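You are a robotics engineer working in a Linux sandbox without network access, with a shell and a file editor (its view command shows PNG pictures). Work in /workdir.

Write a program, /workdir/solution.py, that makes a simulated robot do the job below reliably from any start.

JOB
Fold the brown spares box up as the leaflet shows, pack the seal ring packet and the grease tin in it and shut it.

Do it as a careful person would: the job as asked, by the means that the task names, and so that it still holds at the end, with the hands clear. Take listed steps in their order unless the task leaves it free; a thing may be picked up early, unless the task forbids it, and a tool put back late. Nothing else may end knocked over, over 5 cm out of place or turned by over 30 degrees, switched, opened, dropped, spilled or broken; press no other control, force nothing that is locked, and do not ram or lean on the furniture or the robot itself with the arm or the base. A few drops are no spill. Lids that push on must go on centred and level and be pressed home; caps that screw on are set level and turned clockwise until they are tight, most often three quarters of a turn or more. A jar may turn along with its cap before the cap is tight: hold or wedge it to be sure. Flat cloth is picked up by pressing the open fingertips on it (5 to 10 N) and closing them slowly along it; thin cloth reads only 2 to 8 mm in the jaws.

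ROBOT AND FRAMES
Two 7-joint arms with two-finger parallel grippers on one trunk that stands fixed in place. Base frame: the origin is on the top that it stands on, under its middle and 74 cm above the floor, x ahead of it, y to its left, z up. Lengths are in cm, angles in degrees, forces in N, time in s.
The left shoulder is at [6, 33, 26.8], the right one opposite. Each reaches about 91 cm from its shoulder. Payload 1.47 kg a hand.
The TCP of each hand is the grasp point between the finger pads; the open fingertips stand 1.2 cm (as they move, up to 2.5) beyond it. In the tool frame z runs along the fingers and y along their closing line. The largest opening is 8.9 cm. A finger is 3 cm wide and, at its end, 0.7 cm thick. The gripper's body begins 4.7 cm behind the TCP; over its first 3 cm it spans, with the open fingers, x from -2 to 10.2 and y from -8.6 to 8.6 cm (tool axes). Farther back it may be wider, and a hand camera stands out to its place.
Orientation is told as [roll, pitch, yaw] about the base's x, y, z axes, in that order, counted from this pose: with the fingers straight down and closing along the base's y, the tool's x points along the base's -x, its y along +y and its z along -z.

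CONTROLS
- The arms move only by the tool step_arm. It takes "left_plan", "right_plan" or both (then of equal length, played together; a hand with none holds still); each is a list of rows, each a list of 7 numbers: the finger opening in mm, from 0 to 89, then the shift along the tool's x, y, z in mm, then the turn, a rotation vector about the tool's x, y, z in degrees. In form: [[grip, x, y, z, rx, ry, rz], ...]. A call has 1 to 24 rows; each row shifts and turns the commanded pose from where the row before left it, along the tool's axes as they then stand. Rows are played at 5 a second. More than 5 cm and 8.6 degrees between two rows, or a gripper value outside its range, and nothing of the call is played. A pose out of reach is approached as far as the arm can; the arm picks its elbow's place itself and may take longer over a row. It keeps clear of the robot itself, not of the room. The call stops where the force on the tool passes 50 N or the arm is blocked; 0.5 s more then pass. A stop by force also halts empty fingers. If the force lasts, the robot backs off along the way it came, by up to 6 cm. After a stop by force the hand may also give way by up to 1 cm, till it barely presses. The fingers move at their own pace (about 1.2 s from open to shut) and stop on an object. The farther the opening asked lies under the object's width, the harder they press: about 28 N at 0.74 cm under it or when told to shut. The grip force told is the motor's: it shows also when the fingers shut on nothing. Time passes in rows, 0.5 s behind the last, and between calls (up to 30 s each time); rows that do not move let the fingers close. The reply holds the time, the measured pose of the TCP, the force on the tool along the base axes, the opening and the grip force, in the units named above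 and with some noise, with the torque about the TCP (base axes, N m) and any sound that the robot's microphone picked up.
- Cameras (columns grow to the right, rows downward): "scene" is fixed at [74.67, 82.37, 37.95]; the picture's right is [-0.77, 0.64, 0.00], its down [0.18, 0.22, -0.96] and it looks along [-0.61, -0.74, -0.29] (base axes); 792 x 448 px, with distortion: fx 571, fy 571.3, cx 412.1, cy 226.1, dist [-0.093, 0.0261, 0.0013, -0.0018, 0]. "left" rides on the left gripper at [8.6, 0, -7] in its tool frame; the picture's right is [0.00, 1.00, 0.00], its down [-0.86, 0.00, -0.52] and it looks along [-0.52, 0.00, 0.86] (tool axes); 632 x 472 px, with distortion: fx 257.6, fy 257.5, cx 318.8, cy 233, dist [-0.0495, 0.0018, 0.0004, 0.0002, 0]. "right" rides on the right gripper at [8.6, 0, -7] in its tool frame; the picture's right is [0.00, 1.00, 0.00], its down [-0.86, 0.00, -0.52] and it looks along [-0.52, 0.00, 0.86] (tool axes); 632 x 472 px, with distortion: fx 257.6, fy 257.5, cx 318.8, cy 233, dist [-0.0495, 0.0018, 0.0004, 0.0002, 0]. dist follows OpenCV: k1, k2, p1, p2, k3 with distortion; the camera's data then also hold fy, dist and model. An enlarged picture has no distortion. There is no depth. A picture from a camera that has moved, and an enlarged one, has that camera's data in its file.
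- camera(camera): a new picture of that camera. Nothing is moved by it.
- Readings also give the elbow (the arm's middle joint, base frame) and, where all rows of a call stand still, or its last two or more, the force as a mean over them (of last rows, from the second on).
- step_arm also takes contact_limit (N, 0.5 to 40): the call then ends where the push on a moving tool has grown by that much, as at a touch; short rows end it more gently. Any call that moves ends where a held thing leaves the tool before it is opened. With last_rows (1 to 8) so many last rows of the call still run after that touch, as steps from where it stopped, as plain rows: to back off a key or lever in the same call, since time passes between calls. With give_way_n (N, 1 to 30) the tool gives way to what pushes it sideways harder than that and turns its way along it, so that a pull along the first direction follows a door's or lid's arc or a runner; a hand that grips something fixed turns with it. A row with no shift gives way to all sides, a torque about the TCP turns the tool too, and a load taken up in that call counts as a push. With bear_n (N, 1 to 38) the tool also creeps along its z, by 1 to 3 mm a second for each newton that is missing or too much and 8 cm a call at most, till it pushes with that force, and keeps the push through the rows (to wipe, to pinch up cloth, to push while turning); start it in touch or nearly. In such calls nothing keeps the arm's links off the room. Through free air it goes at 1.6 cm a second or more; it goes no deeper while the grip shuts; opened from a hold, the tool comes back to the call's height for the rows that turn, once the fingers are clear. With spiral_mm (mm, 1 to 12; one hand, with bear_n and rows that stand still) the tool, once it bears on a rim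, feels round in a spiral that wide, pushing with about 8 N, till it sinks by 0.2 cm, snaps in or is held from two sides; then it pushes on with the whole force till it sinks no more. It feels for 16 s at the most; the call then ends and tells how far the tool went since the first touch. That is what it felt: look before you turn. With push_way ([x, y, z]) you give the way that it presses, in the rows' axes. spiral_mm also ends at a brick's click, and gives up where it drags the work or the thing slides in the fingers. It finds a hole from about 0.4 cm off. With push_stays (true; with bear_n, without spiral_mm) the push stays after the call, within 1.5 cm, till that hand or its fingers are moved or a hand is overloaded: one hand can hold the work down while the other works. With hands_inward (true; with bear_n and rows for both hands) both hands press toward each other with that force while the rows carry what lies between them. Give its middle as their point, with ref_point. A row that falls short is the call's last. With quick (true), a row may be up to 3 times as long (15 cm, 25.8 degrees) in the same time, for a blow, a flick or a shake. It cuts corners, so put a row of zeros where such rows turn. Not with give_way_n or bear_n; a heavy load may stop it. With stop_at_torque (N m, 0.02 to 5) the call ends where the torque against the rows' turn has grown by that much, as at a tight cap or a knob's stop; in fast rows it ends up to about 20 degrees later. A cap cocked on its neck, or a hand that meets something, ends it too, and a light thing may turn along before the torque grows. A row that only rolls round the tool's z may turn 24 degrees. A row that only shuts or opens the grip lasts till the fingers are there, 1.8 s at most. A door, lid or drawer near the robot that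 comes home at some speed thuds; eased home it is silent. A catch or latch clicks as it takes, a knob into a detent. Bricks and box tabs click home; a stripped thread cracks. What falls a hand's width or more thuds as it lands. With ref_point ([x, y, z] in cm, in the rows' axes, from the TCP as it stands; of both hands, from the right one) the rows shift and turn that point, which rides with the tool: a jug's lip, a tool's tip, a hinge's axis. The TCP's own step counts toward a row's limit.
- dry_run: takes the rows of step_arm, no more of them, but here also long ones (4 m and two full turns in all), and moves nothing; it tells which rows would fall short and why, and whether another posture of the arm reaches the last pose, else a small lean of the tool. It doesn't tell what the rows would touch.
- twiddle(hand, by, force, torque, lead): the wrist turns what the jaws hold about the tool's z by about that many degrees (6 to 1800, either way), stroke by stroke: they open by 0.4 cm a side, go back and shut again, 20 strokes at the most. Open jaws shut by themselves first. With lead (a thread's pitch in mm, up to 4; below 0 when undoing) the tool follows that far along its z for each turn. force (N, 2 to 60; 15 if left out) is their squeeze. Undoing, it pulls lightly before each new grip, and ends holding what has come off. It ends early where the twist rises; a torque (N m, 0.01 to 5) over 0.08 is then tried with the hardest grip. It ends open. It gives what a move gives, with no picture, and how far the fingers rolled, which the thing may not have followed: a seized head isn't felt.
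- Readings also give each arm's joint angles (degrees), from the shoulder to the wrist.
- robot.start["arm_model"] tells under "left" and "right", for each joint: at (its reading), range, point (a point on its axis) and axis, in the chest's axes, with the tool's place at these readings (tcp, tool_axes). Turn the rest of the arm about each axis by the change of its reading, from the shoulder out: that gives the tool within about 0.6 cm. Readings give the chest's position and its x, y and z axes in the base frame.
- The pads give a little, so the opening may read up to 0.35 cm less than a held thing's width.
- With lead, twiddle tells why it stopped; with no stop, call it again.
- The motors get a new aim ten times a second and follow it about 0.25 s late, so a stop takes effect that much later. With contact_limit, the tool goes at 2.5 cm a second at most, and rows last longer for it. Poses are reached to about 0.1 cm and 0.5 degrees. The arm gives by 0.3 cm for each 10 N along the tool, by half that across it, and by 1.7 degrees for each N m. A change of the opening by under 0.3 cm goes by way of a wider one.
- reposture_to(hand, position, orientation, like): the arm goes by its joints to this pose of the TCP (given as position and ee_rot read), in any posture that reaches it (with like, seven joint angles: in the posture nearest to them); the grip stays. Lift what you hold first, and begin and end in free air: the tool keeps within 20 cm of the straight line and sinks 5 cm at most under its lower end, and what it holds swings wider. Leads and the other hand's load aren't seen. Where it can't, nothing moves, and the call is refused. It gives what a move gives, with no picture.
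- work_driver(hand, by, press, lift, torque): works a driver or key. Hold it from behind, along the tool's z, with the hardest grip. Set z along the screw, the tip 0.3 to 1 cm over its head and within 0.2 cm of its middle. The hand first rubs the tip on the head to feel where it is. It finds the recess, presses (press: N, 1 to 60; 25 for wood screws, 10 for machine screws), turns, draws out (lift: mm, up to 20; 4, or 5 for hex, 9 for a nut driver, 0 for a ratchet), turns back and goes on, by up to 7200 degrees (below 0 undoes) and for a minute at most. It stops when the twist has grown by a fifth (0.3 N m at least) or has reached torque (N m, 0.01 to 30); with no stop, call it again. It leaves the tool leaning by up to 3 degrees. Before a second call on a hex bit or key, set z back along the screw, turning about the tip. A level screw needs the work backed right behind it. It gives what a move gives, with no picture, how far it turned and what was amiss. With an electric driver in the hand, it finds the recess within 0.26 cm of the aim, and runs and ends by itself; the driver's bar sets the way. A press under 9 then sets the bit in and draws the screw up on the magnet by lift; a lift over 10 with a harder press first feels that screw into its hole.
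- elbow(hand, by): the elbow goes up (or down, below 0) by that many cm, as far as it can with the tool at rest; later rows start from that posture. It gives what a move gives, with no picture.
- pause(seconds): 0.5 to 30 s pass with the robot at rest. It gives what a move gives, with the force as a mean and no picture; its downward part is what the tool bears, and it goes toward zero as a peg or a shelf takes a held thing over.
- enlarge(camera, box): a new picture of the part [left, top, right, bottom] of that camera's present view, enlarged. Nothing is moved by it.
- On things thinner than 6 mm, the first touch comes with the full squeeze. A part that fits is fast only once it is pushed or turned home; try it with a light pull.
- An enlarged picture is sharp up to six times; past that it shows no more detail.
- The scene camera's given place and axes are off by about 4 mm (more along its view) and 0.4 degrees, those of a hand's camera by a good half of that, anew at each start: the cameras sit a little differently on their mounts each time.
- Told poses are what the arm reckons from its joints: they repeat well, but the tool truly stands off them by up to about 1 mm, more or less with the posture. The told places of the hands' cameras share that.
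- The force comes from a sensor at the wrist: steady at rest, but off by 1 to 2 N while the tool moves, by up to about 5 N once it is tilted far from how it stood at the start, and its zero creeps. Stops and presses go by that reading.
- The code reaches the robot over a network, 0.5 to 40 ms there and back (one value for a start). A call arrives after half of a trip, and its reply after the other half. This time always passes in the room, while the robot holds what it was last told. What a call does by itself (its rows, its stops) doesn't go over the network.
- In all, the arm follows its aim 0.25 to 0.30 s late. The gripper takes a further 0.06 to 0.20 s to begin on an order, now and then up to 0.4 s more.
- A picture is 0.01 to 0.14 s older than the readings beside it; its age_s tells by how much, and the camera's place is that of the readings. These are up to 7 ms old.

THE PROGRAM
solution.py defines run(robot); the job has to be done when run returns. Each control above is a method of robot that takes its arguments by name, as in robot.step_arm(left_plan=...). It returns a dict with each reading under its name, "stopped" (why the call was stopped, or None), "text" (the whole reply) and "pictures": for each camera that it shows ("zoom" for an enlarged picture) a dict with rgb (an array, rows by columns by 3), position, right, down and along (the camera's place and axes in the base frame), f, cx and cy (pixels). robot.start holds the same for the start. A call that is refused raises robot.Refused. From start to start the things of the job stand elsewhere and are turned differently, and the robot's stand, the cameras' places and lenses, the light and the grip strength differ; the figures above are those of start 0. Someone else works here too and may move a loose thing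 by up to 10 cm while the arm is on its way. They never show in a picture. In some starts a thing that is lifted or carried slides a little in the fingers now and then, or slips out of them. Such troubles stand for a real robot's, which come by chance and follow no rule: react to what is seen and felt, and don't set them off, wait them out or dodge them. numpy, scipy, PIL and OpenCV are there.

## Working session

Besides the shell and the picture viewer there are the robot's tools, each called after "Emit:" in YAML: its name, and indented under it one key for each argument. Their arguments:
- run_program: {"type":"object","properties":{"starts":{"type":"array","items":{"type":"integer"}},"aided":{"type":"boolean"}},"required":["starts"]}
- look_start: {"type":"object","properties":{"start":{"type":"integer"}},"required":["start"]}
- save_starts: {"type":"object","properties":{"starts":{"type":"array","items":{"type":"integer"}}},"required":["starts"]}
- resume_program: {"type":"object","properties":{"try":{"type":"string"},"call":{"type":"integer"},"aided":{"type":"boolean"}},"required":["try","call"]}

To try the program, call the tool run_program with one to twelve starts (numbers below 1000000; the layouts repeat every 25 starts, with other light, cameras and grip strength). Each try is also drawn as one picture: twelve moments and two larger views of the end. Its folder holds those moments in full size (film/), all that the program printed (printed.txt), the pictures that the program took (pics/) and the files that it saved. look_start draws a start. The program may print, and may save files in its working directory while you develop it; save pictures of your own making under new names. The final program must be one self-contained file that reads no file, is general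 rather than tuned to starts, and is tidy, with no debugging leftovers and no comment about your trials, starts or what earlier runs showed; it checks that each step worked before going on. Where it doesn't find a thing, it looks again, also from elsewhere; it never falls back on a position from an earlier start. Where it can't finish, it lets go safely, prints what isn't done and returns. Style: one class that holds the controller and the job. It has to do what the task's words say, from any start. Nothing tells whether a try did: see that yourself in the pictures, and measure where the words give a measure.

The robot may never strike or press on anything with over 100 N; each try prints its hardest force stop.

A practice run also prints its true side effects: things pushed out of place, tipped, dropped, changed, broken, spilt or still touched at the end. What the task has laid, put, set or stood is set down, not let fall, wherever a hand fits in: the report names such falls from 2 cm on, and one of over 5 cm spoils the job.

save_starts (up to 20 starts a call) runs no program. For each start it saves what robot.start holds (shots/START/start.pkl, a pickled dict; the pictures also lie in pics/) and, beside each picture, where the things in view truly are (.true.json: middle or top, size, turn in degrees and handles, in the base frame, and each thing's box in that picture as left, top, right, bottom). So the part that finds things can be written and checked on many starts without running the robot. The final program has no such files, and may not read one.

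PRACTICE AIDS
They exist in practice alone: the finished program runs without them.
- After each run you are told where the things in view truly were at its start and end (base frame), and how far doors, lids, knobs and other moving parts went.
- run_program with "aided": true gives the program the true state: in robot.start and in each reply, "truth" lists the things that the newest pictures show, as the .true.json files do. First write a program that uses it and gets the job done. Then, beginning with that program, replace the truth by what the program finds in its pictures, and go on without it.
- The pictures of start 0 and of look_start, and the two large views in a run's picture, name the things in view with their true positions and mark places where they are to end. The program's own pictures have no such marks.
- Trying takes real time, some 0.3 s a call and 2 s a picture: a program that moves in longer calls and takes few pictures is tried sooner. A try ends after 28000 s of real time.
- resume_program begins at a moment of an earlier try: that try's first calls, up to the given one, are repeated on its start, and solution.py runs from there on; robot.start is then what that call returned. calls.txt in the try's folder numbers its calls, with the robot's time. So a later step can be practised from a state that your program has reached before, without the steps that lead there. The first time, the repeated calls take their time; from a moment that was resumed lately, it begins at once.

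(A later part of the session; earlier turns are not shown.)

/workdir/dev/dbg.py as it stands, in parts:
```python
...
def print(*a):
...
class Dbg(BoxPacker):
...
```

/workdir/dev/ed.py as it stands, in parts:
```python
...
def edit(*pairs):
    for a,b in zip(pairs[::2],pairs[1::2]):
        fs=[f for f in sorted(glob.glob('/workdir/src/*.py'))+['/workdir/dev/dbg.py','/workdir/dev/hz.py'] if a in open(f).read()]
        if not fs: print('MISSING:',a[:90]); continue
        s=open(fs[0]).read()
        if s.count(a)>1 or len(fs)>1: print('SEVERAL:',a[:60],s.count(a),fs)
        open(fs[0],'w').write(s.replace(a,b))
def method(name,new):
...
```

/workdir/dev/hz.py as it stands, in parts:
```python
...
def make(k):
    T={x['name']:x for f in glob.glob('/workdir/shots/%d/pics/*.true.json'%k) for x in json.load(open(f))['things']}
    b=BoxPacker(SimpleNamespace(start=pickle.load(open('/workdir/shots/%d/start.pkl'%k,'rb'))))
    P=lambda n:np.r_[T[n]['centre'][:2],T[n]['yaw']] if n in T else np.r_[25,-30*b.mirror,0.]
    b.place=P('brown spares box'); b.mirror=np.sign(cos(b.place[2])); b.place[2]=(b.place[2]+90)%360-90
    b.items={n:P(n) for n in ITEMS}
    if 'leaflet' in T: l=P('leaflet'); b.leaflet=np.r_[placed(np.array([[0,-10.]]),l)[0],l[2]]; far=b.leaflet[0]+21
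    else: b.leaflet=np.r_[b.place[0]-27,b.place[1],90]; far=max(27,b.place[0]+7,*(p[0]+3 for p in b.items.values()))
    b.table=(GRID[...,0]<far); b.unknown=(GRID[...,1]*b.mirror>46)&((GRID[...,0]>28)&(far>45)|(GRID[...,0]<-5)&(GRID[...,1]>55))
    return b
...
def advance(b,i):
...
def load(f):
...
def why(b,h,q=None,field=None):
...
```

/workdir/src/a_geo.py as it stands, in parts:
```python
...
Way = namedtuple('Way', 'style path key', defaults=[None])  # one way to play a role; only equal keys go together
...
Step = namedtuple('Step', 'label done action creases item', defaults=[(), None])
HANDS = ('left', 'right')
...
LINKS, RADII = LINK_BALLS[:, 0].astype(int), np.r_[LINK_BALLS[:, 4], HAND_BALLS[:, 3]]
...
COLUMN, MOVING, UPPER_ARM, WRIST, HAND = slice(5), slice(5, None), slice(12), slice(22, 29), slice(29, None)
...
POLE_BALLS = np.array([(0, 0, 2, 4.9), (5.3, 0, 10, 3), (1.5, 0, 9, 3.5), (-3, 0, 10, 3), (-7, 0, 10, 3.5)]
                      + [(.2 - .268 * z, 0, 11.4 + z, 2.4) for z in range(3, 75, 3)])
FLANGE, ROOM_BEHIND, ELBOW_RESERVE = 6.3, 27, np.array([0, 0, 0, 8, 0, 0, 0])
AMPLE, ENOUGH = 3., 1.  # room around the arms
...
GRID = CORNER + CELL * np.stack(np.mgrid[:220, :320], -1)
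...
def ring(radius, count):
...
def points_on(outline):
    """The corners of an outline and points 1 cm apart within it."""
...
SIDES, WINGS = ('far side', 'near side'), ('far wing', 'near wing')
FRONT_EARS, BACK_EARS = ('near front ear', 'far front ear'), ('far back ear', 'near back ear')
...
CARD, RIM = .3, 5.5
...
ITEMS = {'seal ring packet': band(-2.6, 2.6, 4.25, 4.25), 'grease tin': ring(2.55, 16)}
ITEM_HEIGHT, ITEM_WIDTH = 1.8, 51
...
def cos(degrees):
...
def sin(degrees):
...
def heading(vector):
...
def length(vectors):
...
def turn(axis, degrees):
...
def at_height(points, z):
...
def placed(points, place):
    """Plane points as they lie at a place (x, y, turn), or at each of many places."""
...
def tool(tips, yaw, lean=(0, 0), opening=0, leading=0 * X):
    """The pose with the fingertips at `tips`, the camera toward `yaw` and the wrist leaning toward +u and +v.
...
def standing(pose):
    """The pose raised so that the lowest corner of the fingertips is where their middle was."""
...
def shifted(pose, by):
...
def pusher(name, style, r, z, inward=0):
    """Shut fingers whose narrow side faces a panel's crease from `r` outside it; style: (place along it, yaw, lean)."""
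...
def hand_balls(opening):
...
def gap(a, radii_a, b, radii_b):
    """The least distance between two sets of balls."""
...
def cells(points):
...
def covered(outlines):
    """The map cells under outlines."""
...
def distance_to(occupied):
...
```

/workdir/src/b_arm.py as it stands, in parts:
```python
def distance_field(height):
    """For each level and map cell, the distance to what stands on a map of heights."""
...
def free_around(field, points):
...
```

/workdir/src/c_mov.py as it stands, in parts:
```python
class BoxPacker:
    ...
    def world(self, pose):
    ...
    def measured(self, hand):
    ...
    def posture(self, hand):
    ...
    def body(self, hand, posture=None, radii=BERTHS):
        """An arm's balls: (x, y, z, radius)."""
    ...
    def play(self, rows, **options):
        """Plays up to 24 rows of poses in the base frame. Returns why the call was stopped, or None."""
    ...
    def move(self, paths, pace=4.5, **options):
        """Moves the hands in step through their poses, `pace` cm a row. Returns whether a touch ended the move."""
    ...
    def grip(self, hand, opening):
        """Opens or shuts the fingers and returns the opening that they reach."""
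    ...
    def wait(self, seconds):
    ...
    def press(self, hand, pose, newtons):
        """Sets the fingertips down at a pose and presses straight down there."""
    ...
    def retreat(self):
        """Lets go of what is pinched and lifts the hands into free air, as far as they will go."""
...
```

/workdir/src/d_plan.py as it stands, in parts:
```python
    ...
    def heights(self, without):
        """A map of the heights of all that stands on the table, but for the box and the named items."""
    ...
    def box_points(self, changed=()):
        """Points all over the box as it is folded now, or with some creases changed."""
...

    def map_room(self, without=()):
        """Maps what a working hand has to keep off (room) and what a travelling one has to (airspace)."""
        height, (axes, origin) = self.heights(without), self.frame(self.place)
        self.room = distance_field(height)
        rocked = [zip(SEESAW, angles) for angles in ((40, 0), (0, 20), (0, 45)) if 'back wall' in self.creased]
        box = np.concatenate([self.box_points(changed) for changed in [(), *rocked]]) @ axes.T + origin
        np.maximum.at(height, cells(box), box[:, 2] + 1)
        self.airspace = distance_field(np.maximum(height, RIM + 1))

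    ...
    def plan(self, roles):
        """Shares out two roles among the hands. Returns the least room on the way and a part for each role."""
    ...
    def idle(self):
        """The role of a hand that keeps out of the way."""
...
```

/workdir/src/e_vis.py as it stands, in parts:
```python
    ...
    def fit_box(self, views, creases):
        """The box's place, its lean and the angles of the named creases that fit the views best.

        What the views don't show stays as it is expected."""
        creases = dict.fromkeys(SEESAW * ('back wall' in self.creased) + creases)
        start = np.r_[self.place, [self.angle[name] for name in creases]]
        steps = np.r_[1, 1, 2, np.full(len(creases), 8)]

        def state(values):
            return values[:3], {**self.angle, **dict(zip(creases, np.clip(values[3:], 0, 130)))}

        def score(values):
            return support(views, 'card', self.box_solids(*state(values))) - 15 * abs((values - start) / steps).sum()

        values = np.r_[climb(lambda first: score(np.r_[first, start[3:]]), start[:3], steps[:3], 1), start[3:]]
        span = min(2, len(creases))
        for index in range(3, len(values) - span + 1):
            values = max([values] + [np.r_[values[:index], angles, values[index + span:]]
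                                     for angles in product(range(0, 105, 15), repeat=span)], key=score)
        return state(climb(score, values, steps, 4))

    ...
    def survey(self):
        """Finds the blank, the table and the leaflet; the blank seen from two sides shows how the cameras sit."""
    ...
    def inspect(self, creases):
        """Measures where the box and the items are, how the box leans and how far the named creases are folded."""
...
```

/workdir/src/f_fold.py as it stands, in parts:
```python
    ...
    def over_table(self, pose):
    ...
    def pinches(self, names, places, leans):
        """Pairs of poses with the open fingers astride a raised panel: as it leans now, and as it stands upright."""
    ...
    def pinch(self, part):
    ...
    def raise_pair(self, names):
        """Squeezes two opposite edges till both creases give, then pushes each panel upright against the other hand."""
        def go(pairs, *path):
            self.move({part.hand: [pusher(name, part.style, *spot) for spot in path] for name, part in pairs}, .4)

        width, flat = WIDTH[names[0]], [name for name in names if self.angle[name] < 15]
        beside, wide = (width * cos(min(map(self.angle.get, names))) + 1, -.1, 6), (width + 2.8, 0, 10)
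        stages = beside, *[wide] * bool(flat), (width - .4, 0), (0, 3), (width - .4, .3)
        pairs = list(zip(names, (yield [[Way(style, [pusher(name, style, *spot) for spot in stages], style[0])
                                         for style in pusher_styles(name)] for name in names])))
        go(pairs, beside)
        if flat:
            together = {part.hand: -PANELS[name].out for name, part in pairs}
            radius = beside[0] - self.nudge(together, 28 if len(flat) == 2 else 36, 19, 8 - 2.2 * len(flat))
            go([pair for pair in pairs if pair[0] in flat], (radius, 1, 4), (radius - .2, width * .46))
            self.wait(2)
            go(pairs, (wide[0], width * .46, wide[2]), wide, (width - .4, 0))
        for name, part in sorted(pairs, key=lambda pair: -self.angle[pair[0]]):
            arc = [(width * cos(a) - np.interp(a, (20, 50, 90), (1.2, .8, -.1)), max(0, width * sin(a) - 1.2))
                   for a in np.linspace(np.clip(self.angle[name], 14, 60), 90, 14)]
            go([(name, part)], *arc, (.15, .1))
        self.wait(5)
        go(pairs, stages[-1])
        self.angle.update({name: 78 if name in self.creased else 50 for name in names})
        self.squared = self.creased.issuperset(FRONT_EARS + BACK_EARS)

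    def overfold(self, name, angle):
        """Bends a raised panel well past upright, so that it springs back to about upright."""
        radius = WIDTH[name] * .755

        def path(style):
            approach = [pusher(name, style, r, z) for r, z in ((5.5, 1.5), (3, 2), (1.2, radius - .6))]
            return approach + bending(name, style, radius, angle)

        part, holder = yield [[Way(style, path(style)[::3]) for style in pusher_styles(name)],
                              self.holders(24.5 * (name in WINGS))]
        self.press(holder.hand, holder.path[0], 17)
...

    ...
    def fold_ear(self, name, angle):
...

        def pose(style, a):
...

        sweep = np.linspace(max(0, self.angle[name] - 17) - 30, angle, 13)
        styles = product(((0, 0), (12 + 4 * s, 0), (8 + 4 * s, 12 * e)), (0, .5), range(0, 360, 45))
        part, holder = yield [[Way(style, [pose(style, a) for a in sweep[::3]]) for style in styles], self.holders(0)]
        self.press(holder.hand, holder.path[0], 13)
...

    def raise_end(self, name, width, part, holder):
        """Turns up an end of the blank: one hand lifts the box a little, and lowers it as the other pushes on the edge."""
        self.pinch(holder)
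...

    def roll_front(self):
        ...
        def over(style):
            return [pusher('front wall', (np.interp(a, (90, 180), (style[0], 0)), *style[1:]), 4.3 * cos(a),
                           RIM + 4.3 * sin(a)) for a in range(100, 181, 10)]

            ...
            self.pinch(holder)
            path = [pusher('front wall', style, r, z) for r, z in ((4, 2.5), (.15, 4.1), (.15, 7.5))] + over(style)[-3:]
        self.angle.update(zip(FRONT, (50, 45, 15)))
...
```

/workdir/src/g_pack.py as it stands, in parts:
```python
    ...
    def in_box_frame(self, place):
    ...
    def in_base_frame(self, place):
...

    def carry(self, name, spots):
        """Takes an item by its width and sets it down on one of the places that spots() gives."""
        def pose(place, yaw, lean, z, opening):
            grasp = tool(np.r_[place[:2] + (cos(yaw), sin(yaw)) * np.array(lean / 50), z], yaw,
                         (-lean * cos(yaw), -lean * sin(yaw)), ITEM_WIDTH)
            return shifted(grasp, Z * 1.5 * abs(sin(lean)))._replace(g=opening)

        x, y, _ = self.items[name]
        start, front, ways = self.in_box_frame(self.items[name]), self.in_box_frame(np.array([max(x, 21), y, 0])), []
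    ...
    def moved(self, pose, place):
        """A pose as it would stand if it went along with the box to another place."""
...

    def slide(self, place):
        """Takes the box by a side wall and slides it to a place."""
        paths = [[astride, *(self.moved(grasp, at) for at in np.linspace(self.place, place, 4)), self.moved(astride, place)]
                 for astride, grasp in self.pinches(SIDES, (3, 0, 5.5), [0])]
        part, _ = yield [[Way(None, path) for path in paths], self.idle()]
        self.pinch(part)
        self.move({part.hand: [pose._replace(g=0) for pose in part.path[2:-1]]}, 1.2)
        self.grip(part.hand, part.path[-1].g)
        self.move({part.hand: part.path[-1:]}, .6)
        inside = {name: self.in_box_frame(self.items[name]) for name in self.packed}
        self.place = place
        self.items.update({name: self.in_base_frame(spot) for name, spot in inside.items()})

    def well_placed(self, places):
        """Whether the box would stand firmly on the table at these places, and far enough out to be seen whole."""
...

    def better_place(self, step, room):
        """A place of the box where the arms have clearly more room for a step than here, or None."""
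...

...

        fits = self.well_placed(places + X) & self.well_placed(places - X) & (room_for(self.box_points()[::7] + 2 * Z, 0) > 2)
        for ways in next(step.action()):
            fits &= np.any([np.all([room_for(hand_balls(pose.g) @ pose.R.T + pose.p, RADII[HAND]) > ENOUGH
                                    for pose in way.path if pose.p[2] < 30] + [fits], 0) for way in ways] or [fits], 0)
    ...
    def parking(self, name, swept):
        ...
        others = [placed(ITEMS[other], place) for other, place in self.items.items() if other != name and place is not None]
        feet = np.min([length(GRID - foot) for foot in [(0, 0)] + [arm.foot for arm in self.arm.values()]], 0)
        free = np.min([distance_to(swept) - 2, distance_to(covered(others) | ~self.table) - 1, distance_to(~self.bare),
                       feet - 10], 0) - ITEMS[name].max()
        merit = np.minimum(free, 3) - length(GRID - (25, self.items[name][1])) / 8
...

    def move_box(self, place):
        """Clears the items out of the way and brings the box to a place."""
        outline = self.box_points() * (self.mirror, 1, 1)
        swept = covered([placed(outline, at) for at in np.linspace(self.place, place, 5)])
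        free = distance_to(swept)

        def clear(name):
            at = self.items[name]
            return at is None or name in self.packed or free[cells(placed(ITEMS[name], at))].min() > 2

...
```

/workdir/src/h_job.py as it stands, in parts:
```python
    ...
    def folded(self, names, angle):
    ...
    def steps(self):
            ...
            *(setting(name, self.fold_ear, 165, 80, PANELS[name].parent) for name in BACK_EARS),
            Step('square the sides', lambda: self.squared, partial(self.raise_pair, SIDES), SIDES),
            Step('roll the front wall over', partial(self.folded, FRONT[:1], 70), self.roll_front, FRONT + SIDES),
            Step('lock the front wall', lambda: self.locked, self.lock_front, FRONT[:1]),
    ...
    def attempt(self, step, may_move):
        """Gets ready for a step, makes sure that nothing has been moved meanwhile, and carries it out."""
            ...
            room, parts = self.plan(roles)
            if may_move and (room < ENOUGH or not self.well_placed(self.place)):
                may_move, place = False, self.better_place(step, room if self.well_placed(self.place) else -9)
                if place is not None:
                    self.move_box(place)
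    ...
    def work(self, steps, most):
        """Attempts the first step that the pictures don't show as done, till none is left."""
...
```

```bash
cd /workdir && cp -r src /tmp/src060 && cat > /tmp/e.py <<'E'
exec(open('dev/ed.py').read())
edit("FLANGE, ROOM_BEHIND, ELBOW_RESERVE = 6.3, 27,","FLANGE, POLE_FOOT, ROOM_BEHIND, ELBOW_RESERVE = 6.3, 3.6, 27,")
# posts and raised card
edit('''    def map_room(self, without=()):''','''    def raised_points(self, creases=()):
        """Points all over the card that stands off the table, now or while the named creases are folded on."""
        points = np.concatenate([self.box_points({name: max(angle, self.angle[name]) for name in creases})
                                 for angle in (20, 55, 90, 130)[:4 if creases else 1]])
        return np.unique(np.r_[points[points[:, 2] > 3 * CARD].round(1), [0 * Z]], axis=0)

    def posts(self):
        """Where the robot stands on the table: (x, y, radius). Flat card slips under these, raised card doesn't."""
        return np.array([(0, 0, POLE_FOOT)] + [(*arm.foot, FLANGE) for arm in self.arm.values()])

    def off_posts(self, points):
        return np.min([length(points[..., :2] - (x, y)) - radius for x, y, radius in self.posts()], 0)

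    def map_room(self, without=()):''')
method('holders','''
    def holders(self, middle, *creases):
        """The role of pressing the box down near a point of its middle line, while these creases are folded."""
        spots = ((0, 3, 0, 10), (0, 5, 0, 10), (0, 0, 0, 0), (0, 3, 15, 10), (2, 3, 25, 0), (0, 0, 15, 10), (0, 3, 0, 20),
                 (1, 5, 20, 22), (-2, 4, -10, 10))
        poses = [standing(tool(np.array([u, middle + e * v, CARD]), yaw, (lean_u, e * lean_v)))
                 for u, v, lean_u, lean_v in spots for e in (1, -1) for yaw in (e * 90, 0 if u >= 0 else 180)]
        card = self.raised_points(creases)[:None if creases else 1]
        return [Way(None, [pose]) for pose in poses if self.over_table(pose) and
                gap(hand_balls(0)[:-2] @ pose.R.T + pose.p, RADII[HAND][:-2], card, 0) > .4]
''')
edit("self.holders(24.5 * (name in WINGS))","self.holders(24.5 * (name in WINGS), name)",
"""        part, holder = yield [[Way(style, [pose(style, a) for a in sweep[::3]]) for style in styles], self.holders(0)]""",
"""        part, holder = yield [[Way(style, [pose(style, a) for a in sweep[::3]]) for style in styles], self.holders(0, name)]""",
"        card = self.raised_points(creases)[:None if creases else 1]\n        return [Way(None, [pose]) for pose in poses if self.over_table(pose) and\n                gap(hand_balls(0)[:-2] @ pose.R.T + pose.p, RADII[HAND][:-2], card, 0) > .4]",
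"        card = self.raised_points(creases)\n        return [Way(None, [pose]) for pose in poses if self.over_table(pose) and\n                (not creases or gap(hand_balls(0)[:-2] @ pose.R.T + pose.p, RADII[HAND][:-2], card, 0) > .4)]",
"np.linspace(max(0, self.angle[name] - 17) - 30, angle, 13)","np.linspace(self.angle[name] - np.clip(self.angle[name], 0, 17) - 30, angle, 13)",
# negative ears
"""            return values[:3], {**self.angle, **dict(zip(creases, np.clip(values[3:], 0, 130)))}""",
"""            return values[:3], {**self.angle, **dict(zip(creases, np.clip(values[3:], least, 130)))}""",
"""        steps = np.r_[1, 1, 2, np.full(len(creases), 8)]
""","""        steps, least = np.r_[1, 1, 2, np.full(len(creases), 8)], [-60 * name.endswith(' ear') for name in creases]
""",
"""        for index in range(3, len(values) - span + 1):
            values = max([values] + [np.r_[values[:index], angles, values[index + span:]]
                                     for angles in product(range(0, 105, 15), repeat=span)], key=score)""",
"""        for k in range(len(creases) - span + 1):
            values = max([values] + [np.r_[values[:3 + k], angles, values[3 + k + span:]] for angles in
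                                     product(*(range(low, 105, 15) for low in least[k:k + span]))], key=score)""",
# roll
"""            return [pusher('front wall', (np.interp(a, (90, 180), (style[0], 0)), *style[1:]), 4.3 * cos(a),
                           RIM + 4.3 * sin(a)) for a in range(100, 181, 10)]""",
"""            arc = [(a, np.interp(a, (125, 165), (1.9, 4.3))) for a in range(90, 181, 10)]
            return [pusher('front wall', (np.interp(a, (125, 180), (style[0], 0)), *style[1:]), r * cos(a), RIM + r * sin(a))
                    for a, r in arc]""",
"""            path = [pusher('front wall', style, r, z) for r, z in ((4, 2.5), (.15, 4.1), (.15, 7.5))] + over(style)[-3:]""",
"""            edge = (4, 2.5), (.15, 4.1), (.3, 6), (-1, 6)
            path = [pusher('front wall', style, r, z) for r, z in edge] + over(style)[-2:]""",
"        self.squared = self.creased.issuperset(FRONT_EARS + BACK_EARS)\n","",
"partial(self.raise_pair, SIDES), SIDES),\n            Step('roll","self.square_sides, SIDES),\n            Step('roll",
'''    def raise_end(self, name, width, part, holder):''','''    def square_sides(self):
        """Holds each side upright for a while, since folding the ears has made them sag."""
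        for part in (yield [[Way(None, [astride] * 2) for astride, _ in self.pinches([name], (0, 3, -3, 6, -6), (0, 10, -10))]
                            for name in SIDES]):
            self.pinch(part)
            self.wait(4)
            self.grip(part.hand, part.path[0].g)
        self.angle.update(dict.fromkeys(SIDES, 78))
        self.squared = True

    def raise_end(self, name, width, part, holder):''')
method('slide','''
    def slide(self, place):
        """Takes the box by a side wall and slides it to a place."""
        ways = [Way(None, [astride, *(self.moved(astride, at) for at in np.linspace(self.place, place, 4))])
                for astride, _ in self.pinches(SIDES, (3, 0, 5.5), [0])]
        part, _ = yield [ways, self.idle()]
        self.pinch(part)
        self.move({part.hand: [pose._replace(g=0) for pose in part.path[2:]]}, 1.2)
        self.grip(part.hand, part.path[0].g)
        inside = {name: self.in_box_frame(self.items[name]) for name in self.packed}
        self.place = place
        self.items.update({name: self.in_base_frame(spot) for name, spot in inside.items()})
''')
method('well_placed','''
    def lying(self, points, places):
        """Points of the box frame in the base frame, with the box at a place or at each of many."""
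        return at_height(placed(points * (self.mirror, 1, 1), places), points[:, 2])

    def well_placed(self, places, creases, margin=0):
        """Whether at these places the box stands firmly on the table, can be seen whole and is free to be folded."""
        free = self.off_posts(self.lying(self.raised_points(creases), places)).min(-1) > .4 + margin
        firm = self.table[cells(places[..., None, :2] + ring(5.5 + margin, 4))].all(-1)
        return free & firm & (places[..., 0] > 15 + margin)

    def swept(self, place):
        """The map cells that the box passes over on its way to a place."""
        return covered(self.lying(self.box_points(), np.linspace(self.place, place, 5)))

    def clear_of(self, swept, name):
        at = self.items[name]
        return at is None or name in self.packed or distance_to(swept)[cells(placed(ITEMS[name], at))].min() > 2
''')
method('better_place','''
    def likely_places(self, step):
        """The places that the box can be brought to, where it is well placed and the hands alone would have room."""
        def room_for(points, radii, at):
            spots = self.lying(points, at)
            return np.minimum((free_around(field, spots) - radii).min(1), gap(spots, radii, *np.hsplit(fixed, [3])[:1], fixed[:, 3]))

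        field, card, raised = distance_field(self.heights(ITEMS)), self.box_points()[::3] + 2 * Z, self.raised_points()
        fixed = np.concatenate([POLE_BALLS[:8]] + [self.body(hand)[:3] for hand in HANDS])
        places = np.array(list(product(np.arange(17, 33, 1.5), range(-33, 34, 3), range(-30, 31, 6)))) + Z * 90 * (1 - self.mirror)
        places = places[self.well_placed(places, step.creases, .7)]
        tight = min(.5, self.off_posts(self.lying(raised, self.place)).min())
        for share in 1, .8, .6, .4, .2:
            on_the_way = self.place + (places - self.place) * share
            places = places[(self.off_posts(self.lying(raised, on_the_way)).min(1) > tight) &
                            (free_around(field, self.lying(card, on_the_way)).min(1) > .9 + share)]
        for ways in next(step.action()):
            places = places[np.any([np.all([hand_fits(pose) for pose in way.path if pose.p[2] < 30], 0) for way in ways], 0)]
        return places

    def better_place(self, step, room):
        """A place of the box where the arms have clearly more room for a step than here, or None."""
        here, best, places = self.place, (room + .5, None), self.likely_places(step)
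        cost = abs(places - (24.5, -6 * self.mirror, 90 - 90 * self.mirror)) @ (.5, .3, .08) + abs(places - here) @ (.1, .1, .02)
        for name, at in self.items.items():
            if at is not None and name not in self.packed:
                cost += 1.5 * (length(self.lying(self.box_points()[::7], places) - at * (1, 1, 0)).min(1) < ITEMS[name].max() + 3)
        for _ in places[:16]:
            place = places[cost.argmin()]
            aside = [name for name in ITEMS if name in self.packed or not self.clear_of(self.swept(place), name)]
            self.place = place
            self.map_room(aside)
            room, self.place = self.plan(next(step.action()))[0], here
            cost += np.interp(abs(places - place) @ (.5, .3, .1), (0, .1, 2), (99, min(3, AMPLE - room), 0))
            if room > best[0]:
                best = room, place
            if room > 2 * ENOUGH:
                break
        self.map_room()
        return best[1]
''')
edit('''        def room_for(points, radii, at):
            spots = self.lying(points, at)
            return np.minimum((free_around(field, spots) - radii).min(1), gap(spots, radii, *np.hsplit(fixed, [3])[:1], fixed[:, 3]))
''','''        def hand_fits(pose):
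            balls = self.lying(hand_balls(pose.g) @ pose.R.T + pose.p, places)
            room = (free_around(field, balls) - RADII[HAND]).min(1), gap(balls, RADII[HAND], fixed[:, :3], fixed[:, 3])
            return (np.minimum(*room) > ENOUGH) | (pose.p[2] > 30)
''',"""            places = places[np.any([np.all([hand_fits(pose) for pose in way.path if pose.p[2] < 30], 0) for way in ways], 0)]""",
"""            places = places[np.any([np.all(list(map(hand_fits, way.path)), 0) for way in ways], 0)]""",
"        for ways in next(step.action()):\n            places","        for ways in filter(None, next(step.action())):\n            places")
method('move_box','''
    def move_box(self, place):
        """Clears the items out of the way and brings the box to a place."""
        swept = self.swept(place)
        steps = [Step(f'set the {name} aside', partial(self.clear_of, swept, name),
                      partial(self.carry, name, partial(self.parking, name, swept)), item=name) for name in ITEMS]
        action = partial(self.slide if self.folded(SIDES, 33) else self.drag, place)
        self.work(steps + [Step('move the box', lambda: (abs(self.place - place) < (.9, 1.2, 3)).all(), action)], 9)
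''')
edit("""        feet = np.min([length(GRID - foot) for foot in [(0, 0)] + [arm.foot for arm in self.arm.values()]], 0)
""","","""                       feet - 10], 0)""","""                       self.off_posts(GRID) - 5], 0)""",
"""            if may_move and (room < ENOUGH or not self.well_placed(self.place)):
                may_move, place = False, self.better_place(step, room if self.well_placed(self.place) else -9)
""","""            if may_move and not self.well_placed(self.place, step.creases):
                room = -9
            if may_move and room < ENOUGH and self.angle['back wall'] < 45:
                may_move, place = False, self.better_place(step, room)
""")
# items close to the robot
edit('''    def carry(self, name, spots):
        """Takes an item by its width and sets it down on one of the places that spots() gives."""
        def pose(place, yaw, lean, z, opening):
            grasp = tool(np.r_[place[:2] + (cos(yaw), sin(yaw)) * np.array(lean / 50), z], yaw,
                         (-lean * cos(yaw), -lean * sin(yaw)), ITEM_WIDTH)
            return shifted(grasp, Z * 1.5 * abs(sin(lean)))._replace(g=opening)

''','''    def draw_out(self, name):
        """Draws an item away from the robot's foot under the fingertips, since the open fingers can't get round it there."""
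        at = self.items[name][:2]
        away = heading(min((at - post[:2] for post in self.posts()), key=length))
        start = self.in_box_frame(np.r_[at, away])
        outward = turn(Z, start[2])[:2, 0]
        top = placed(ITEMS[name] * (1 - 1.1 / ITEMS[name].max(0)), self.in_box_frame(self.items[name]))
        tips = np.r_[top[(top @ outward).argmax()], ITEM_HEIGHT]
        pull = 8 * turn(Z, self.in_box_frame(np.r_[at, away * .6])[2])[:, 0]
        poses = [tool(tips, start[2] + yaw, lean * outward) for lean in (15, 30, 42) for yaw in (90, -90)]
        part, _ = yield [[Way(None, [pose, shifted(pose, pull)]) for pose in map(standing, poses)], self.idle()]
        self.press(part.hand, part.path[0], 4)
        self.move({part.hand: [shifted(self.here(part.hand), pull)]}, 2)

    def carry(self, name, spots):
        """Takes an item by its width and sets it down on one of the places that spots() gives."""
        def pose(place, yaw, lean, z, opening):
            grasp = tool(np.r_[place[:2] + (cos(yaw), sin(yaw)) * np.array(lean / 50), z], yaw,
                         (-lean * cos(yaw), -lean * sin(yaw)), ITEM_WIDTH)
            return shifted(grasp, Z * 1.5 * abs(sin(lean)))._replace(g=opening)

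        if self.off_posts(placed(points_on(ITEMS[name]), self.items[name])).min() < 4:
            return (yield from self.draw_out(name))
''')
E
python3 /tmp/e.py; cat > dev/flow.py <<'E'
import sys; sys.path.insert(0,'/workdir/dev')
from hz import *
def fetch(b,n,act,out):
    for _ in range(3):
        b.map_room([n]); pr,parts=b.plan(next(act()))
        if parts and parts[0].style is None:
            out.append('{%s%.1f}'%(n[0],pr)); d=b.world(parts[0].path[1]).p-b.world(parts[0].path[0]).p; b.items[n]=b.items[n]+.75*d
        else: break
    return pr,parts
for k in map(int,sys.argv[1:]):
    b=make(k); out=['%d@%.0f,%.0f,%.0f:'%(k,*b.place)]; t=time.time()
    for i,s in enumerate(b.steps()):
        if i!=11:
            b.map_room([s.item]); r=fetch(b,s.item,s.action,out)[0] if s.item else b.plan(next(s.action()))[0]; ok=b.well_placed(b.place,s.creases)
            if s.creases and (r<ENOUGH or not ok):
                p=b.better_place(s,r if ok else -9)
                if p is not None:
                    swept=b.swept(p); b.bare=b.table&~b.unknown
                    for n in ITEMS:
                        if not b.clear_of(swept,n):
                            pr,parts=fetch(b,n,partial(b.carry,n,partial(b.parking,n,swept)),out); out.append('<%s%.1f>'%(n[0],pr))
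                            if parts and parts[0].style is not None: b.items[n]=b.in_base_frame(parts[0].style); out[-1]+='(%.0f,%.0f)'%tuple(b.items[n][:2])
                    b.map_room(); out.append('[%.0f,%.0f,%.0f;%.1f]'%(*p,b.plan(next((b.slide if i else b.drag)(p)))[0]))
                    ins={n:b.in_box_frame(b.items[n]) for n in b.packed}; b.place=p; b.items.update({n:b.in_base_frame(v) for n,v in ins.items()})
                    b.map_room([s.item]); r=b.plan(next(s.action()))[0]
                elif not ok: out.append('ILL')
            out.append('RSsEeBbQFLK_WGgfpth'[i]+('%.1f'%r if r<1.5 else ''))
        advance(b,i)
    print(*out,'%.0fs'%(time.time()-t),flush=True)
E
python3 - <<'E'
s=open('/workdir/dev/hz.py').read()
s=s.replace("far=max(27,b.place[0]+7,*(p[0]+3 for p in b.items.values()))","far={1:37,2:37,4:37,10:37,20:37,22:37,23:37,6:42,7:27,15:27}.get(k,32)")
s=s.replace("b.table=(GRID[...,0]<far);","b.table=(GRID[...,0]<far)&(GRID[...,1]*b.mirror>-{15:75,20:67,2:52,6:52,10:52,24:70}.get(k,47 if far>35 else 42));")
open('/workdir/dev/hz.py','w').write(s)
E
(timeout 560 python3 dev/flow.py 0 1 3 7 8 15 23 19 > /tmp/f1 2>&1 & timeout 560 python3 dev/flow.py 5 9 11 13 17 18 16 > /tmp/f2 2>&1; wait); cat /tmp/f1 /tmp/f2
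```

```text
0@18,14,12: ILL R S ILL s ILL E-9.0 ILL e ILL B ILL b-9.0 Q F-9.0 L ILL K-9.0 ILL W-9.0 ILL G0.4 ILL g-9.0 ILL f p t ILL h-9.0 27s
1@19,12,-19: <s2.8>(25,-34) {g2.8} <g1.3>(1,-17) [24,-3,-6;2.8] R S s E e B b Q F L K W1.1 G g1.1 f p t h 20s
3@17,13,-10: ILL R ILL S ILL s ILL E-9.0 <s2.8>(24,-18) [24,27,-30;2.8] e B b <s2.8>(-2,-16) [24,-6,0;2.8] Q F L K W G g f p {g2.1} t h 24s
7@13,16,2: ILL R ILL S1.4 ILL s ILL E-9.0 ILL e0.8 ILL B ILL b-9.0 ILL Q ILL F-9.0 ILL L ILL K-9.0 ILL W-9.0 ILL G0.1 ILL g-9.0 ILL f1.1 p1.0 t0.6 ILL h-9.0 25s
8@17,16,7: ILL R ILL S ILL s ILL E-9.0 ILL e ILL B ILL b-9.0 Q F-9.0 L ILL K-9.0 ILL W-9.0 ILL G0.6 ILL g-9.0 ILL f {s2.8} p t0.1 ILL h-9.0 26s
15@11,-16,2: ILL R ILL S1.5 ILL s ILL E-9.0 ILL e ILL B0.8 ILL b-9.0 ILL Q ILL F-9.0 [20,-9,0;2.8] L K W G g f p0.3 t [20,-9,-12;2.8] h 23s
23@24,10,1: R S s {s2.7} <s2.8>(25,-38) <g2.8>(4,-14) [26,-6,-18;2.8] E1.5 e B b Q [24,-6,0;2.8] F L K W G g f p t h 25s
19@19,17,-4: ILL R [24,18,-30;2.6] S s E e B <s2.7>(25,-35) [24,-6,0;2.8] b Q F L K W G g f p t h1.3 21s
5@16,-2,185: ILL R0.5 {s0.9} <s1.9>(46,8) <g1.2>(48,21) [29,33,168;2.8] S s E [24,9,168;2.8] e B1.1 [23,21,174;2.6] b Q F1.2 L1.1 K [24,30,174;2.8] W G g f p-9.0 t-9.0 h 40s
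9@21,-12,186: ILL R-0.7 S s E-9.0 e B b-9.0 Q F L ILL K0.5 ILL W-9.0 <g2.6>(42,16) [26,27,168;2.4] G g1.2 f p0.5 t0.7 h 31s
11@17,-8,183: ILL R-9.0 S1.2 s E-9.0 e B b-9.0 Q F-1.7 L ILL K1.3 ILL W-9.0 ILL G-0.6 ILL g-9.0 ILL f-0.1 p-9.0 {g2.8} t ILL h-9.0 23s
13@16,-7,173: ILL R-0.1 S s1.4 E0.6 e B b0.3 Q F-9.0 L ILL K-7.1 ILL W-9.0 ILL G-0.2 ILL g-9.0 ILL f-9.0 {s0.4} p t ILL h-9.0 23s
17@17,-10,180: ILL R-0.2 S s E-9.0 e B b-9.0 Q F-9.0 L ILL K0.1 ILL W-9.0 ILL G-0.8 ILL g-9.0 ILL f-0.5 p1.3 t0.8 ILL h-0.9 24s
18@15,-12,183: ILL R0.7 ILL S ILL s ILL E-9.0 ILL e ILL B1.0 ILL b-9.0 Q F-9.0 L1.5 ILL K-6.1 ILL W-9.0 ILL G-0.2 ILL g-9.0 ILL f0.9 p0.1 t ILL h-9.0 25s
16@20,-8,175: R1.5 S s E0.8 e B b-0.9 Q F-0.7 L ILL K1.1 ILL W-9.0 ILL G-0.5 ILL g-9.0 ILL f-9.0 p t ILL h-9.0 24s
```

```bash
cd /workdir && cat > /tmp/e.py <<'E'
exec(open('dev/ed.py').read())
edit("""        field, card, raised = distance_field(self.heights(ITEMS)), self.box_points()[::3] + 2 * Z, self.raised_points()
""","""        height, card, raised = self.heights(ITEMS), self.box_points(), self.raised_points()
        field, off_things = distance_field(height), distance_to((height > 0) & (self.off_posts(GRID) > 0))
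""","(free_around(field, self.lying(card, on_the_way)).min(1) > .9 + share)]","(off_things[cells(self.lying(card, on_the_way))].min(1) >= share)]")
E
python3 /tmp/e.py; (timeout 570 python3 dev/flow.py 0 3 7 8 15 19 22 12 21 > /tmp/f1 2>&1 & timeout 570 python3 dev/flow.py 9 11 13 17 18 16 5 > /tmp/f2 2>&1; wait); cat /tmp/f1 /tmp/f2
```

```text
0@18,14,12: [24,6,0;-9.0] R S s E e B b Q F L [24,-3,0;2.8] K W G g f p t h 22s
3@17,13,-10: <s2.8>(-2,-16) [24,-6,6;2.8] R S s E1.4 e B [24,-6,0;2.8] b Q F L K W G g f p {g2.8} t [24,-6,-12;2.8] h 26s
7@13,16,2: <s1.2>(-5,-17) <g2.2>(22,-34) [20,-6,0;0.9] R S s [20,-3,0;2.8] E e B b Q [20,-3,0;2.8] F1.0 L [20,-6,0;2.8] K W G g f p1.1 t [18,-6,-12;2.8] h 37s
8@17,16,7: {s2.8} <s2.8>(25,-35) <g2.3>(2,-15) [24,-6,0;-1.0] R S s E e B b Q F L K W G g f p t [24,-6,-6;2.8] h 23s
15@11,-16,2: [20,-6,0;-1.9] R S s [20,-6,-12;2.8] E e B b Q [20,-3,-6;2.8] F L [20,-6,0;2.8] K W G g [20,-6,-6;2.8] f p0.2 t [20,-6,0;2.8] h-1.0 41s
19@19,17,-4: <s2.8>(24,-24) [24,6,0;2.6] R S s E e B b Q F1.3 L [24,-3,0;2.8] K W G g f p t h 23s
22@19,12,-4: <s2.8>(25,-36) <g2.1>(2,-16) [24,-6,0;2.8] R S s E e B b Q F L K W G g f p t h 21s
12@17,12,12: R S s <s2.6>(5,-15) [24,3,0;2.8] E e B b Q F1.2 L [24,-6,0;2.8] K W G g f p t h 29s
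21@17,15,19: <s2.5>(-2,-16) <g2.7>(25,-34) [24,-6,0;-9.0] R S s E e B b Q F L K W G g f p t h 21s
9@21,-12,186: <s-9.0> <g2.1>(44,22) [22,9,180;0.9] R-9.0 S <s-9.0> [23,6,180;1.1] s1.1 E1.2 e B1.3 b Q F L K [23,6,156;2.8] W1.3 [23,6,162;2.8] G g1.1 [24,12,180;2.8] f p t h1.3 40s
11@17,-8,183: ILL R-9.0 S1.2 s [20,-6,174;2.4] E {g2.8} <g2.8>(26,34) [22,6,174;1.6] e [22,6,162;1.6] B <s-9.0> <g2.8>(20,42) [24,18,150;2.4] b-0.1 Q F L <s-9.0> [23,9,168;2.0] K [20,9,162;2.0] W G1.0 g1.3 [23,9,180;1.8] f p-9.0 t [20,12,186;2.0] h1.1 76s
13@16,-7,173: [20,3,168;0.1] R S s <g2.8>(26,36) [24,6,162;1.3] E e B1.2 [22,0,174;1.3] b Q F1.0 L [24,9,168;2.0] K [22,6,156;2.6] W1.2 [22,6,168;2.8] G0.3 g1.4 [23,9,180;2.8] f {s0.4} p t [23,15,180;2.8] h0.8 73s
17@17,-10,180: <g2.2>(27,34) [22,6,168;-9.0] R S s [24,6,150;2.8] E e B [23,-3,168;1.6] b Q1.2 F L [24,9,168;2.0] K [23,9,162;2.8] W [20,9,174;2.8] G g [20,9,186;2.8] f1.4 p t h0.9 86s
18@15,-12,183: <s-9.0> <g-9.0> [20,12,150;0.5] R-0.1 S <s-9.0> <g-0.2>(44,14) [23,9,168;0.7] s [23,3,162;2.7] E1.2 [22,6,168;2.4] e B [28,18,162;2.4] b Q F L1.2 K [18,6,156;2.2] W0.0 [24,9,156;2.8] G0.7 g1.2 [20,9,180;2.8] f p1.1 t-9.0 [23,18,180;2.8] h 82s
16@20,-8,175: R1.5 S s <s2.8>(25,27) <g2.8>(34,25) [23,-3,180;2.8] E e B b Q F L [24,6,180;2.8] K [24,6,156;2.8] W G1.4 g [24,6,180;2.8] f0.6 p t h 31s
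5@16,-2,185: {s0.9} <s2.2>(24,36) <g2.8>(34,34) [22,6,174;1.2] R S s [24,6,150;2.8] E e B [24,-3,162;1.1] b Q1.3 [24,6,162;1.1] F L K [22,6,156;2.8] W1.4 [26,9,162;2.8] G g [24,15,180;2.8] f1.3 p t h 70s
```

```bash
cd /workdir && cat > /tmp/x.py <<'E'

def drag2(self, place, newtons, pace):
    points = np.array([(0, -3), (0, 25)])
    roles = []
    for v, out in zip(points[:, 1], (-1, 1)):
        poses = [tool(np.array([u, v, CARD]), yaw) for u in (0, 4, -4, 7) for yaw in (out * 90, 0, 180)]
        paths = [[pose, shifted(pose, self.moved(pose, place).p - pose.p)] for pose in poses]
        roles.append([Way(None, path) for path in paths if all(map(self.over_table, path))])
    parts = yield roles
    for part in parts:
        self.press(part.hand, part.path[0], newtons)
    self.move({part.hand: [shifted(self.here(part.hand), part.path[1].p - part.path[0].p)] for part in parts}, pace)
    self.place = place
def probe(s):
    s.retreat(); s.survey()
    for k,(d,n,pace) in enumerate((((4,4,3),4,2.5),((0,-6,0),8,2.5),((0,6,0),4,.8),((0,-6,6),4,4.5),((0,6,0),8,.8))):
        p=s.place+d; print('want',p,n,pace)
        try: s.attempt(Step('d%d'%k,lambda:False,partial(drag2,s,p,n,pace)),False)
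        except RuntimeError as e: print(e)
        s.inspect(())
    for k,n in enumerate(['seal ring packet','grease tin','grease tin']):
        print('before',s.items[n])
        try: s.attempt(Step('o%d'%k,lambda:False,partial(s.draw_out,n),item=n),False)
        except RuntimeError as e: print(e)
        s.inspect(()); print('after',s.items[n])
Dbg.run=probe
E
sed -i 's/pull = 8 \* turn/pull = 6 * turn/' src/g_pack.py; bash dev/mk "" "" /tmp/x.py
```

```text
(no output)
```

Emit:
run_program:
  starts: [3]
  aided: true

```text
start 3: the program ran to its end; ended at 273 s after 191 calls; force stops 1, the hardest at 50 N; side effects: none; picture: runs/061_start3/film.png
truly, at the start (base frame, cm): brown spares box middle [17.4, 13.3, 0.2], turned -10.0 degrees; seal ring packet middle [20.2, -15.1, 0.9], turned -133.0 degrees; brown spares box inside top [17.4, 13.5, 0.3], turned -10.0 degrees; grease tin middle [8.2, -23.6, 0.9], turned 26.0 degrees; brown spares box right side middle [29.0, 11.2, 0.2], turned to 0.0 degrees (shut 90.0, open 0.0); brown spares box right back ear middle [31.2, 23.3, 0.2], turned to 0.0 degrees (shut 90.0, open 0.0); brown spares box right front ear middle [26.8, -0.8, 0.2], turned to -0.0 degrees (shut 90.0, open 0.0); brown spares box back wall middle [19.6, 25.5, 0.2], turned to -0.0 degrees (shut 90.0, open 0.0); brown spares box front wall middle [15.2, 1.2, 0.2], turned to -0.0 degrees (shut 90.0, open 0.0); brown spares box wall top middle [14.6, -1.7, 0.2], turned to -0.0 degrees (shut 90.0, open 0.0); brown spares box right lid wing middle [32.4, 35.5, 0.2], turned to 0.0 degrees (shut 90.0, open 0.0); brown spares box inner wall middle [14.1, -4.6, 0.2], turned to -0.0 degrees (shut 90.0, open 0.0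); brown spares box lid middle [21.7, 37.1, 0.2], turned to 0.0 degrees (shut 90.0, open 0.0); brown spares box left side middle [5.8, 15.5, 0.2], turned to 0.0 degrees (shut 90.0, open 0.0)
truly, at the end (base frame, cm): brown spares box middle [18.3, 14.4, 0.2], turned -9.0 degrees; seal ring packet middle [22.9, -14.9, 0.9], turned -135.0 degrees; brown spares box inside top [18.3, 14.6, 0.3], turned -9.0 degrees; grease tin middle [13.4, -18.5, 0.9], turned 26.0 degrees; brown spares box right lid wing middle [32.8, 36.9, 0.2], turned to 0.2 degrees (shut 90.0, open 0.0); brown spares box right front ear middle [28.1, 0.5, 0.2], turned to 0.1 degrees (shut 90.0, open 0.0); brown spares box right side middle [30.0, 12.6, 0.2], turned to 0.2 degrees (shut 90.0, open 0.0); brown spares box right back ear middle [31.9, 24.7, 0.2], turned to 0.2 degrees (shut 90.0, open 0.0); brown spares box lid middle [22.1, 38.2, 0.2], turned to 0.0 degrees (shut 90.0, open 0.0); brown spares box back wall middle [20.3, 26.6, 0.2], turned to -0.0 degrees (shut 90.0, open 0.0); brown spares box front wall middle [16.4, 2.2, 0.2], turned to 0.1 degrees (shut 90.0, open 0.0); brown spares box lid flap middle [23.9, 49.4, 0.2], turned to 0.2 degrees (shut 90.0, open 0.0); brown spares box wall top middle [15.9, -0.7, 0.2], turned to 0.0 degrees (shut 90.0, open 0.0); brown spares box inner wall middle [15.5, -3.6, 0.2], turned to 0.0 degrees (shut 90.0, open 0.0); brown spares box left lid wing middle [11.5, 40.3, 0.2], turned to 0.2 degrees (shut 90.0, open 0.0); brown spares box left back ear middle [8.6, 28.4, 0.2], turned to 0.2 degrees (shut 90.0, open 0.0)
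truly, parts that move: brown spares box right side turns from 90 (shut) to 0 (open) degrees: 0 at the start, 0 to 0.2 on the way, 0.2 at the end; brown spares box right back ear turns from 90 (shut) to 0 (open) degrees: 0 at the start, 0 to 0.2 on the way, 0.2 at the end; brown spares box right front ear turns from 90 (shut) to 0 (open) degrees: -0 at the start, -0 to 0.1 on the way, 0.1 at the end; brown spares box back wall turns from 90 (shut) to 0 (open) degrees: -0 at the start, -0 to -0 on the way, -0 at the end; brown spares box front wall turns from 90 (shut) to 0 (open) degrees: -0 at the start, -0 to 0.1 on the way, 0.1 at the end; brown spares box wall top turns from 90 (shut) to 0 (open) degrees: -0 at the start, -0 to -0 on the way, 0 at the end; brown spares box right lid wing turns from 90 (shut) to 0 (open) degrees: 0 at the start, 0 to 0.2 on the way, 0.2 at the end; brown spares box inner wall turns from 90 (shut) to 0 (open) degrees: -0 at the start, -0 to -0 on the way, 0 at the end
```

```bash
cd /workdir && bash dev/l 061_start3 v | cut -c1-150 | tail -90
```

```text
table [-38. -42.] [32. 79.5] leaflet [-9. 24. 76.] [array([20. , -14.9, 47.]), array([8. , -23.6, 3.5])]
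  #17 t22 [17.4 13.4 -10.8] err [0. 0.1 -0.3] 
want [21.4 17.4 -7.8] 4 2.5
D0
  room -0.4 [(r), (l)]
     . 29 r[0.4 -0.7 2.6] [-0. -0.1 0.3]
     . 30 l[0.6 -1.9 4.1] r[0.6 -0.5 2.6] [-0. 0. 0.3]
     . 31 l[-0.3 -0.7 4.2] r[0.7 -0.4 2.5] [-0. 0. 0.3]
     . 32 l[-0.8 -2.1 4.4] r[-1. -1.2 4.6] [1.6 1.6 1.]
  #44 t65 [18.9 15. -9.9] err [-0.1 0. -0.1] 
want [18.9 9. -9.9] 8 2.5
D1
  room 0.3 [(r), (l)]
     . 55 r[-0.1 -0.8 2.5] [0.1 -0. 0.1]
     . 56 r[-1. -0.6 5.2] [0.1 -0. 0.1]
     . 57 r[0.7 -1.4 7.4] [0.1 -0. 0.1]
     . 58 l[-0.7 -0.8 6.4] r[0.7 -1.6 7.4] [0.1 -0. 0.1]
     . 59 l[-0.7 3.5 7.8] r[0.3 2.4 7.4] [-0.2 -3.4 -0.5]
  #65 t104 [18.7 11.5 -10.5] err [0.1 -0. -0.1] 
want [18.7 17.5 -10.5] 4 0.8
D2
  room 0.1 [(r), (l)]
     . 74 r[0.3 -1.2 4.9] [-0.1 0. 0.1]
     . 75 l[-0.5 -1.1 3.4] r[0.2 -1.3 4.7] [-0.1 0. 0.1]
   STOP 76 step_arm stopped in row 4 (right hand): the force on the tool passed its limit at 50 N (the readings are from after the l[-0.1 0.7 0.5]z2.7
     . 76 l[-0.1 0.6 0.2] r[0.1 0.2 -0.2] [0. 1.1 0.1]
stopped in row 4 (right hand): the force on the tool passed its limit at 50 N (the readings are from after the stop); the commanded pose is now the me
  #84 t130 [18.8 12.6 -10.2] err [0.1 -0. 0.2] 
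want [18.8 6.6 -4.2] 4 4.5
D3
  room 2.7 [(r), (l)]
     . 95 r[-1.2 -0.5 2.9] [0. 0. -0.2]
     . 96 l[-0.7 -0.7 4.1] r[-1. -0.1 2.9] [0. 0. -0.2]
     . 97 l[0.4 1.9 3.9] r[0.2 1.4 2.] [-0.5 -2.7 1.6]
  #103 t157 [18.4 9.8 -9.] err [0. -0.1 -0.4] 
want [18.4 15.8 -9.] 8 0.8
D4
  room 1.8 [(r), (l)]
     . 112 r[-0.9 -0.1 2.1] [-0. 0.1 0.4]
     . 113 r[-0. -1.8 5.9] [-0. 0.1 0.4]
     . 114 r[0.2 -3. 8.8] [-0. 0.1 0.4]
     . 115 r[-0.6 0.3 7.5] [-0. 0.1 0.4]
     . 116 l[-0.7 -0.2 4.4] r[-0.7 0.4 7.4] [-0. 0.1 0.4]
     . 117 l[-1.7 -0.8 8.6] r[-0.7 0.4 7.4] [-0. 0.1 0.4]
     . 118 l[0.9 -4.3 9.4] r[0.8 -3.1 9.6] [-0.1 4.6 -0.2]
  #130 t197 [18.3 14.5 -9.2] err [0. 0.1 -0.1] 
before [19.8 -16.4 48.]
O0
  room 2.8 [(r), (l)]
     . 139 r[-0.3 0.2 0.8] [-0. -0.1 0.1]
     . 140 r[-0. -1.1 3.6] [-0. -0.1 0.1]
     . 141 r[0.3 0.2 0.1] [-0. -0.1 0.1]
  #147 t217 [18.4 14.5 -9.] err [0.1 -0. 0.2] 
after [22.8 -14.9 45.]
before [8.3 -23.5 -2.]
O1
  room 2.5 [(r), (l)]
     . 158 r[0. -0.1 -0.1] [-0.1 0. -0.2]
     . 159 r[0.3 -0.5 4.] [-0.1 0. -0.2]
     . 160 r[-1.4 -1.3 4.8] [-0.1 0. -0.2]
  #170 t248 [18.4 14.5 -9.1] err [0.1 0.1 0.1] 
after [12.5 -19.2 -11.]
before [12.5 -19.2 -11.]
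O2
  room 1.5 [(r), (l)]
     . 181 r[-0.1 -0. 0.] [-0.1 -0.1 -0.1]
     . 182 r[0.2 -0.3 3.6] [-0.1 -0.1 -0.1]
     . 183 r[-0.3 0.1 -0.3] [-0.1 -0.1 -0.1]
  #191 t273 [18.3 14.5 -9.4] err [0. 0.1 -0.2] 
after [13.5 -18.3 4.]
END t273 real 232 cpu 17
```

```bash
cd /workdir && cat > /tmp/t.py <<'E'
import sys; sys.path.insert(0,'/workdir/dev')
from hz import *
exec(open('/tmp/x.py').read().split('def probe')[0])
b=load('runs/061_start3/s65.st'); b.map_room()
for _ in range(3):
    r,parts=b.plan(next(drag2(b,b.place+(0,6,0),4,.8))); print(r)
    for a in parts:
        print(a.room,b.world(a.path[0]).p,b.world(a.path[0]).R[:,0],end=' '); why(b,a.hand,a.posture)
d='runs/061_start3'
calls=[int(l.split()[0]) for l in open(d+'/calls.txt') if l.split()[-1]=='camera']
pics=sorted(glob.glob(d+'/pics/*.png'),key=lambda f:int(re.findall(r'(\d+)_[a-z]+\.png',f)[0]))
m=dict(zip(calls[::-1],pics[::-1]))
for c in (72,73): j=json.load(open(m[c][:-3]+'json')); print({k:j[k] for k in ('position','along')})
E
python3 /tmp/t.py; sed -n 73,79p runs/061_start3/calls.txt; ls runs/061_start3/film
```

```text
-0.003945308708974693
2.8 [18.2  8.5  2.7] [-0.2 -1.   0. ] right [  -7.9   31.4   84.8  132.1  -40.8   52.6 -155.9] other 9.2(26,34) pole 8.1(34,1) wrist 15.6(24,8) hand 17.0(32,6) field 9.5(15)
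-0.003945308708974693 [19.3 36.8  2.7] [ 1.  -0.2  0. ] left [  51.3  -41.6  -43.2  166.1  145.   -52.5 -151.1] other 14.5(23,34) pole 18.8(6,9) wrist 2.8(28,4) hand 0.8(31,3) field 6.2(12)
-0.003945308708974693
2.8 [18.2  8.5  2.7] [-1.   0.2  0. ] right [ -39.9   -8.9  113.2  134.4   12.    42.7 -104.8] other 9.2(26,34) pole 8.0(32,1) wrist 11.8(22,8) hand 21.7(35,6) field 14.8(5)
-0.003945308708974693 [19.3 36.8  2.7] [ 1.  -0.2  0. ] left [  51.3  -41.6  -43.2  166.1  145.   -52.5 -151.1] other 14.5(23,34) pole 18.8(6,9) wrist 2.8(28,4) hand 0.8(31,3) field 6.2(12)
0.5169904708862303
2.8 [18.2  8.5  2.7] [-1.   0.2  0. ] right [ -40.4   -8.7  113.7  134.4   11.7   42.7 -104.6] other 9.2(26,34) pole 8.0(32,1) wrist 11.9(22,8) hand 21.8(35,6) field 14.8(5)
0.5169904708862303 [23.3 36.   2.7] [0.2 1.  0. ] left [ 71.5 -43.8 -56.7 161.  135.8 -56.  -48.2] other 13.2(23,34) pole 22.0(6,9) wrist 6.5(28,4) hand 1.6(35,2) field 4.1(32)
{'position': [35.65, 33.66, 10.32], 'along': [-0.5132, 0.0975, -0.8527]}
{'position': [9.92, 10.12, 10.32], 'along': [0.5071, -0.0932, -0.8569]}
73 113.4 s camera
74 114.7 s step_arm
75 115.8 s step_arm
76 117.2 s step_arm
77 118.7 s step_arm
78 120.8 s step_arm
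79 122.7 s reposture_to
00_0s.png
01_17s.png
02_41s.png
03_60s.png
04_77s.png
05_99s.png
06_113s.png
07_138s.png
08_163s.png
09_195s.png
10_232s.png
11_273s.png
```

```bash
cd /workdir && cat > /tmp/x2.py <<'E'

def probe(s):
    def show(): print(*[str(s.posture(h)[0])+str(s.measured(h).p.round(2))+str(np.array(s.reading[h+'_contact_force'])) for h in HANDS])
    for h in HANDS: s.aim[h]=s.aim[h]._replace(g=0)
    show()
    s.play([{h: shifted(s.aim[h], Z*.5) for h in HANDS}]); show()
    for k in range(7):
        s.play([{h: shifted(s.aim[h], Y*.75) for h in HANDS}]); show()
Dbg.run=probe
E
bash dev/mk "" runs/061_start3/s65.st /tmp/x2.py
```

```text
(no output)
```

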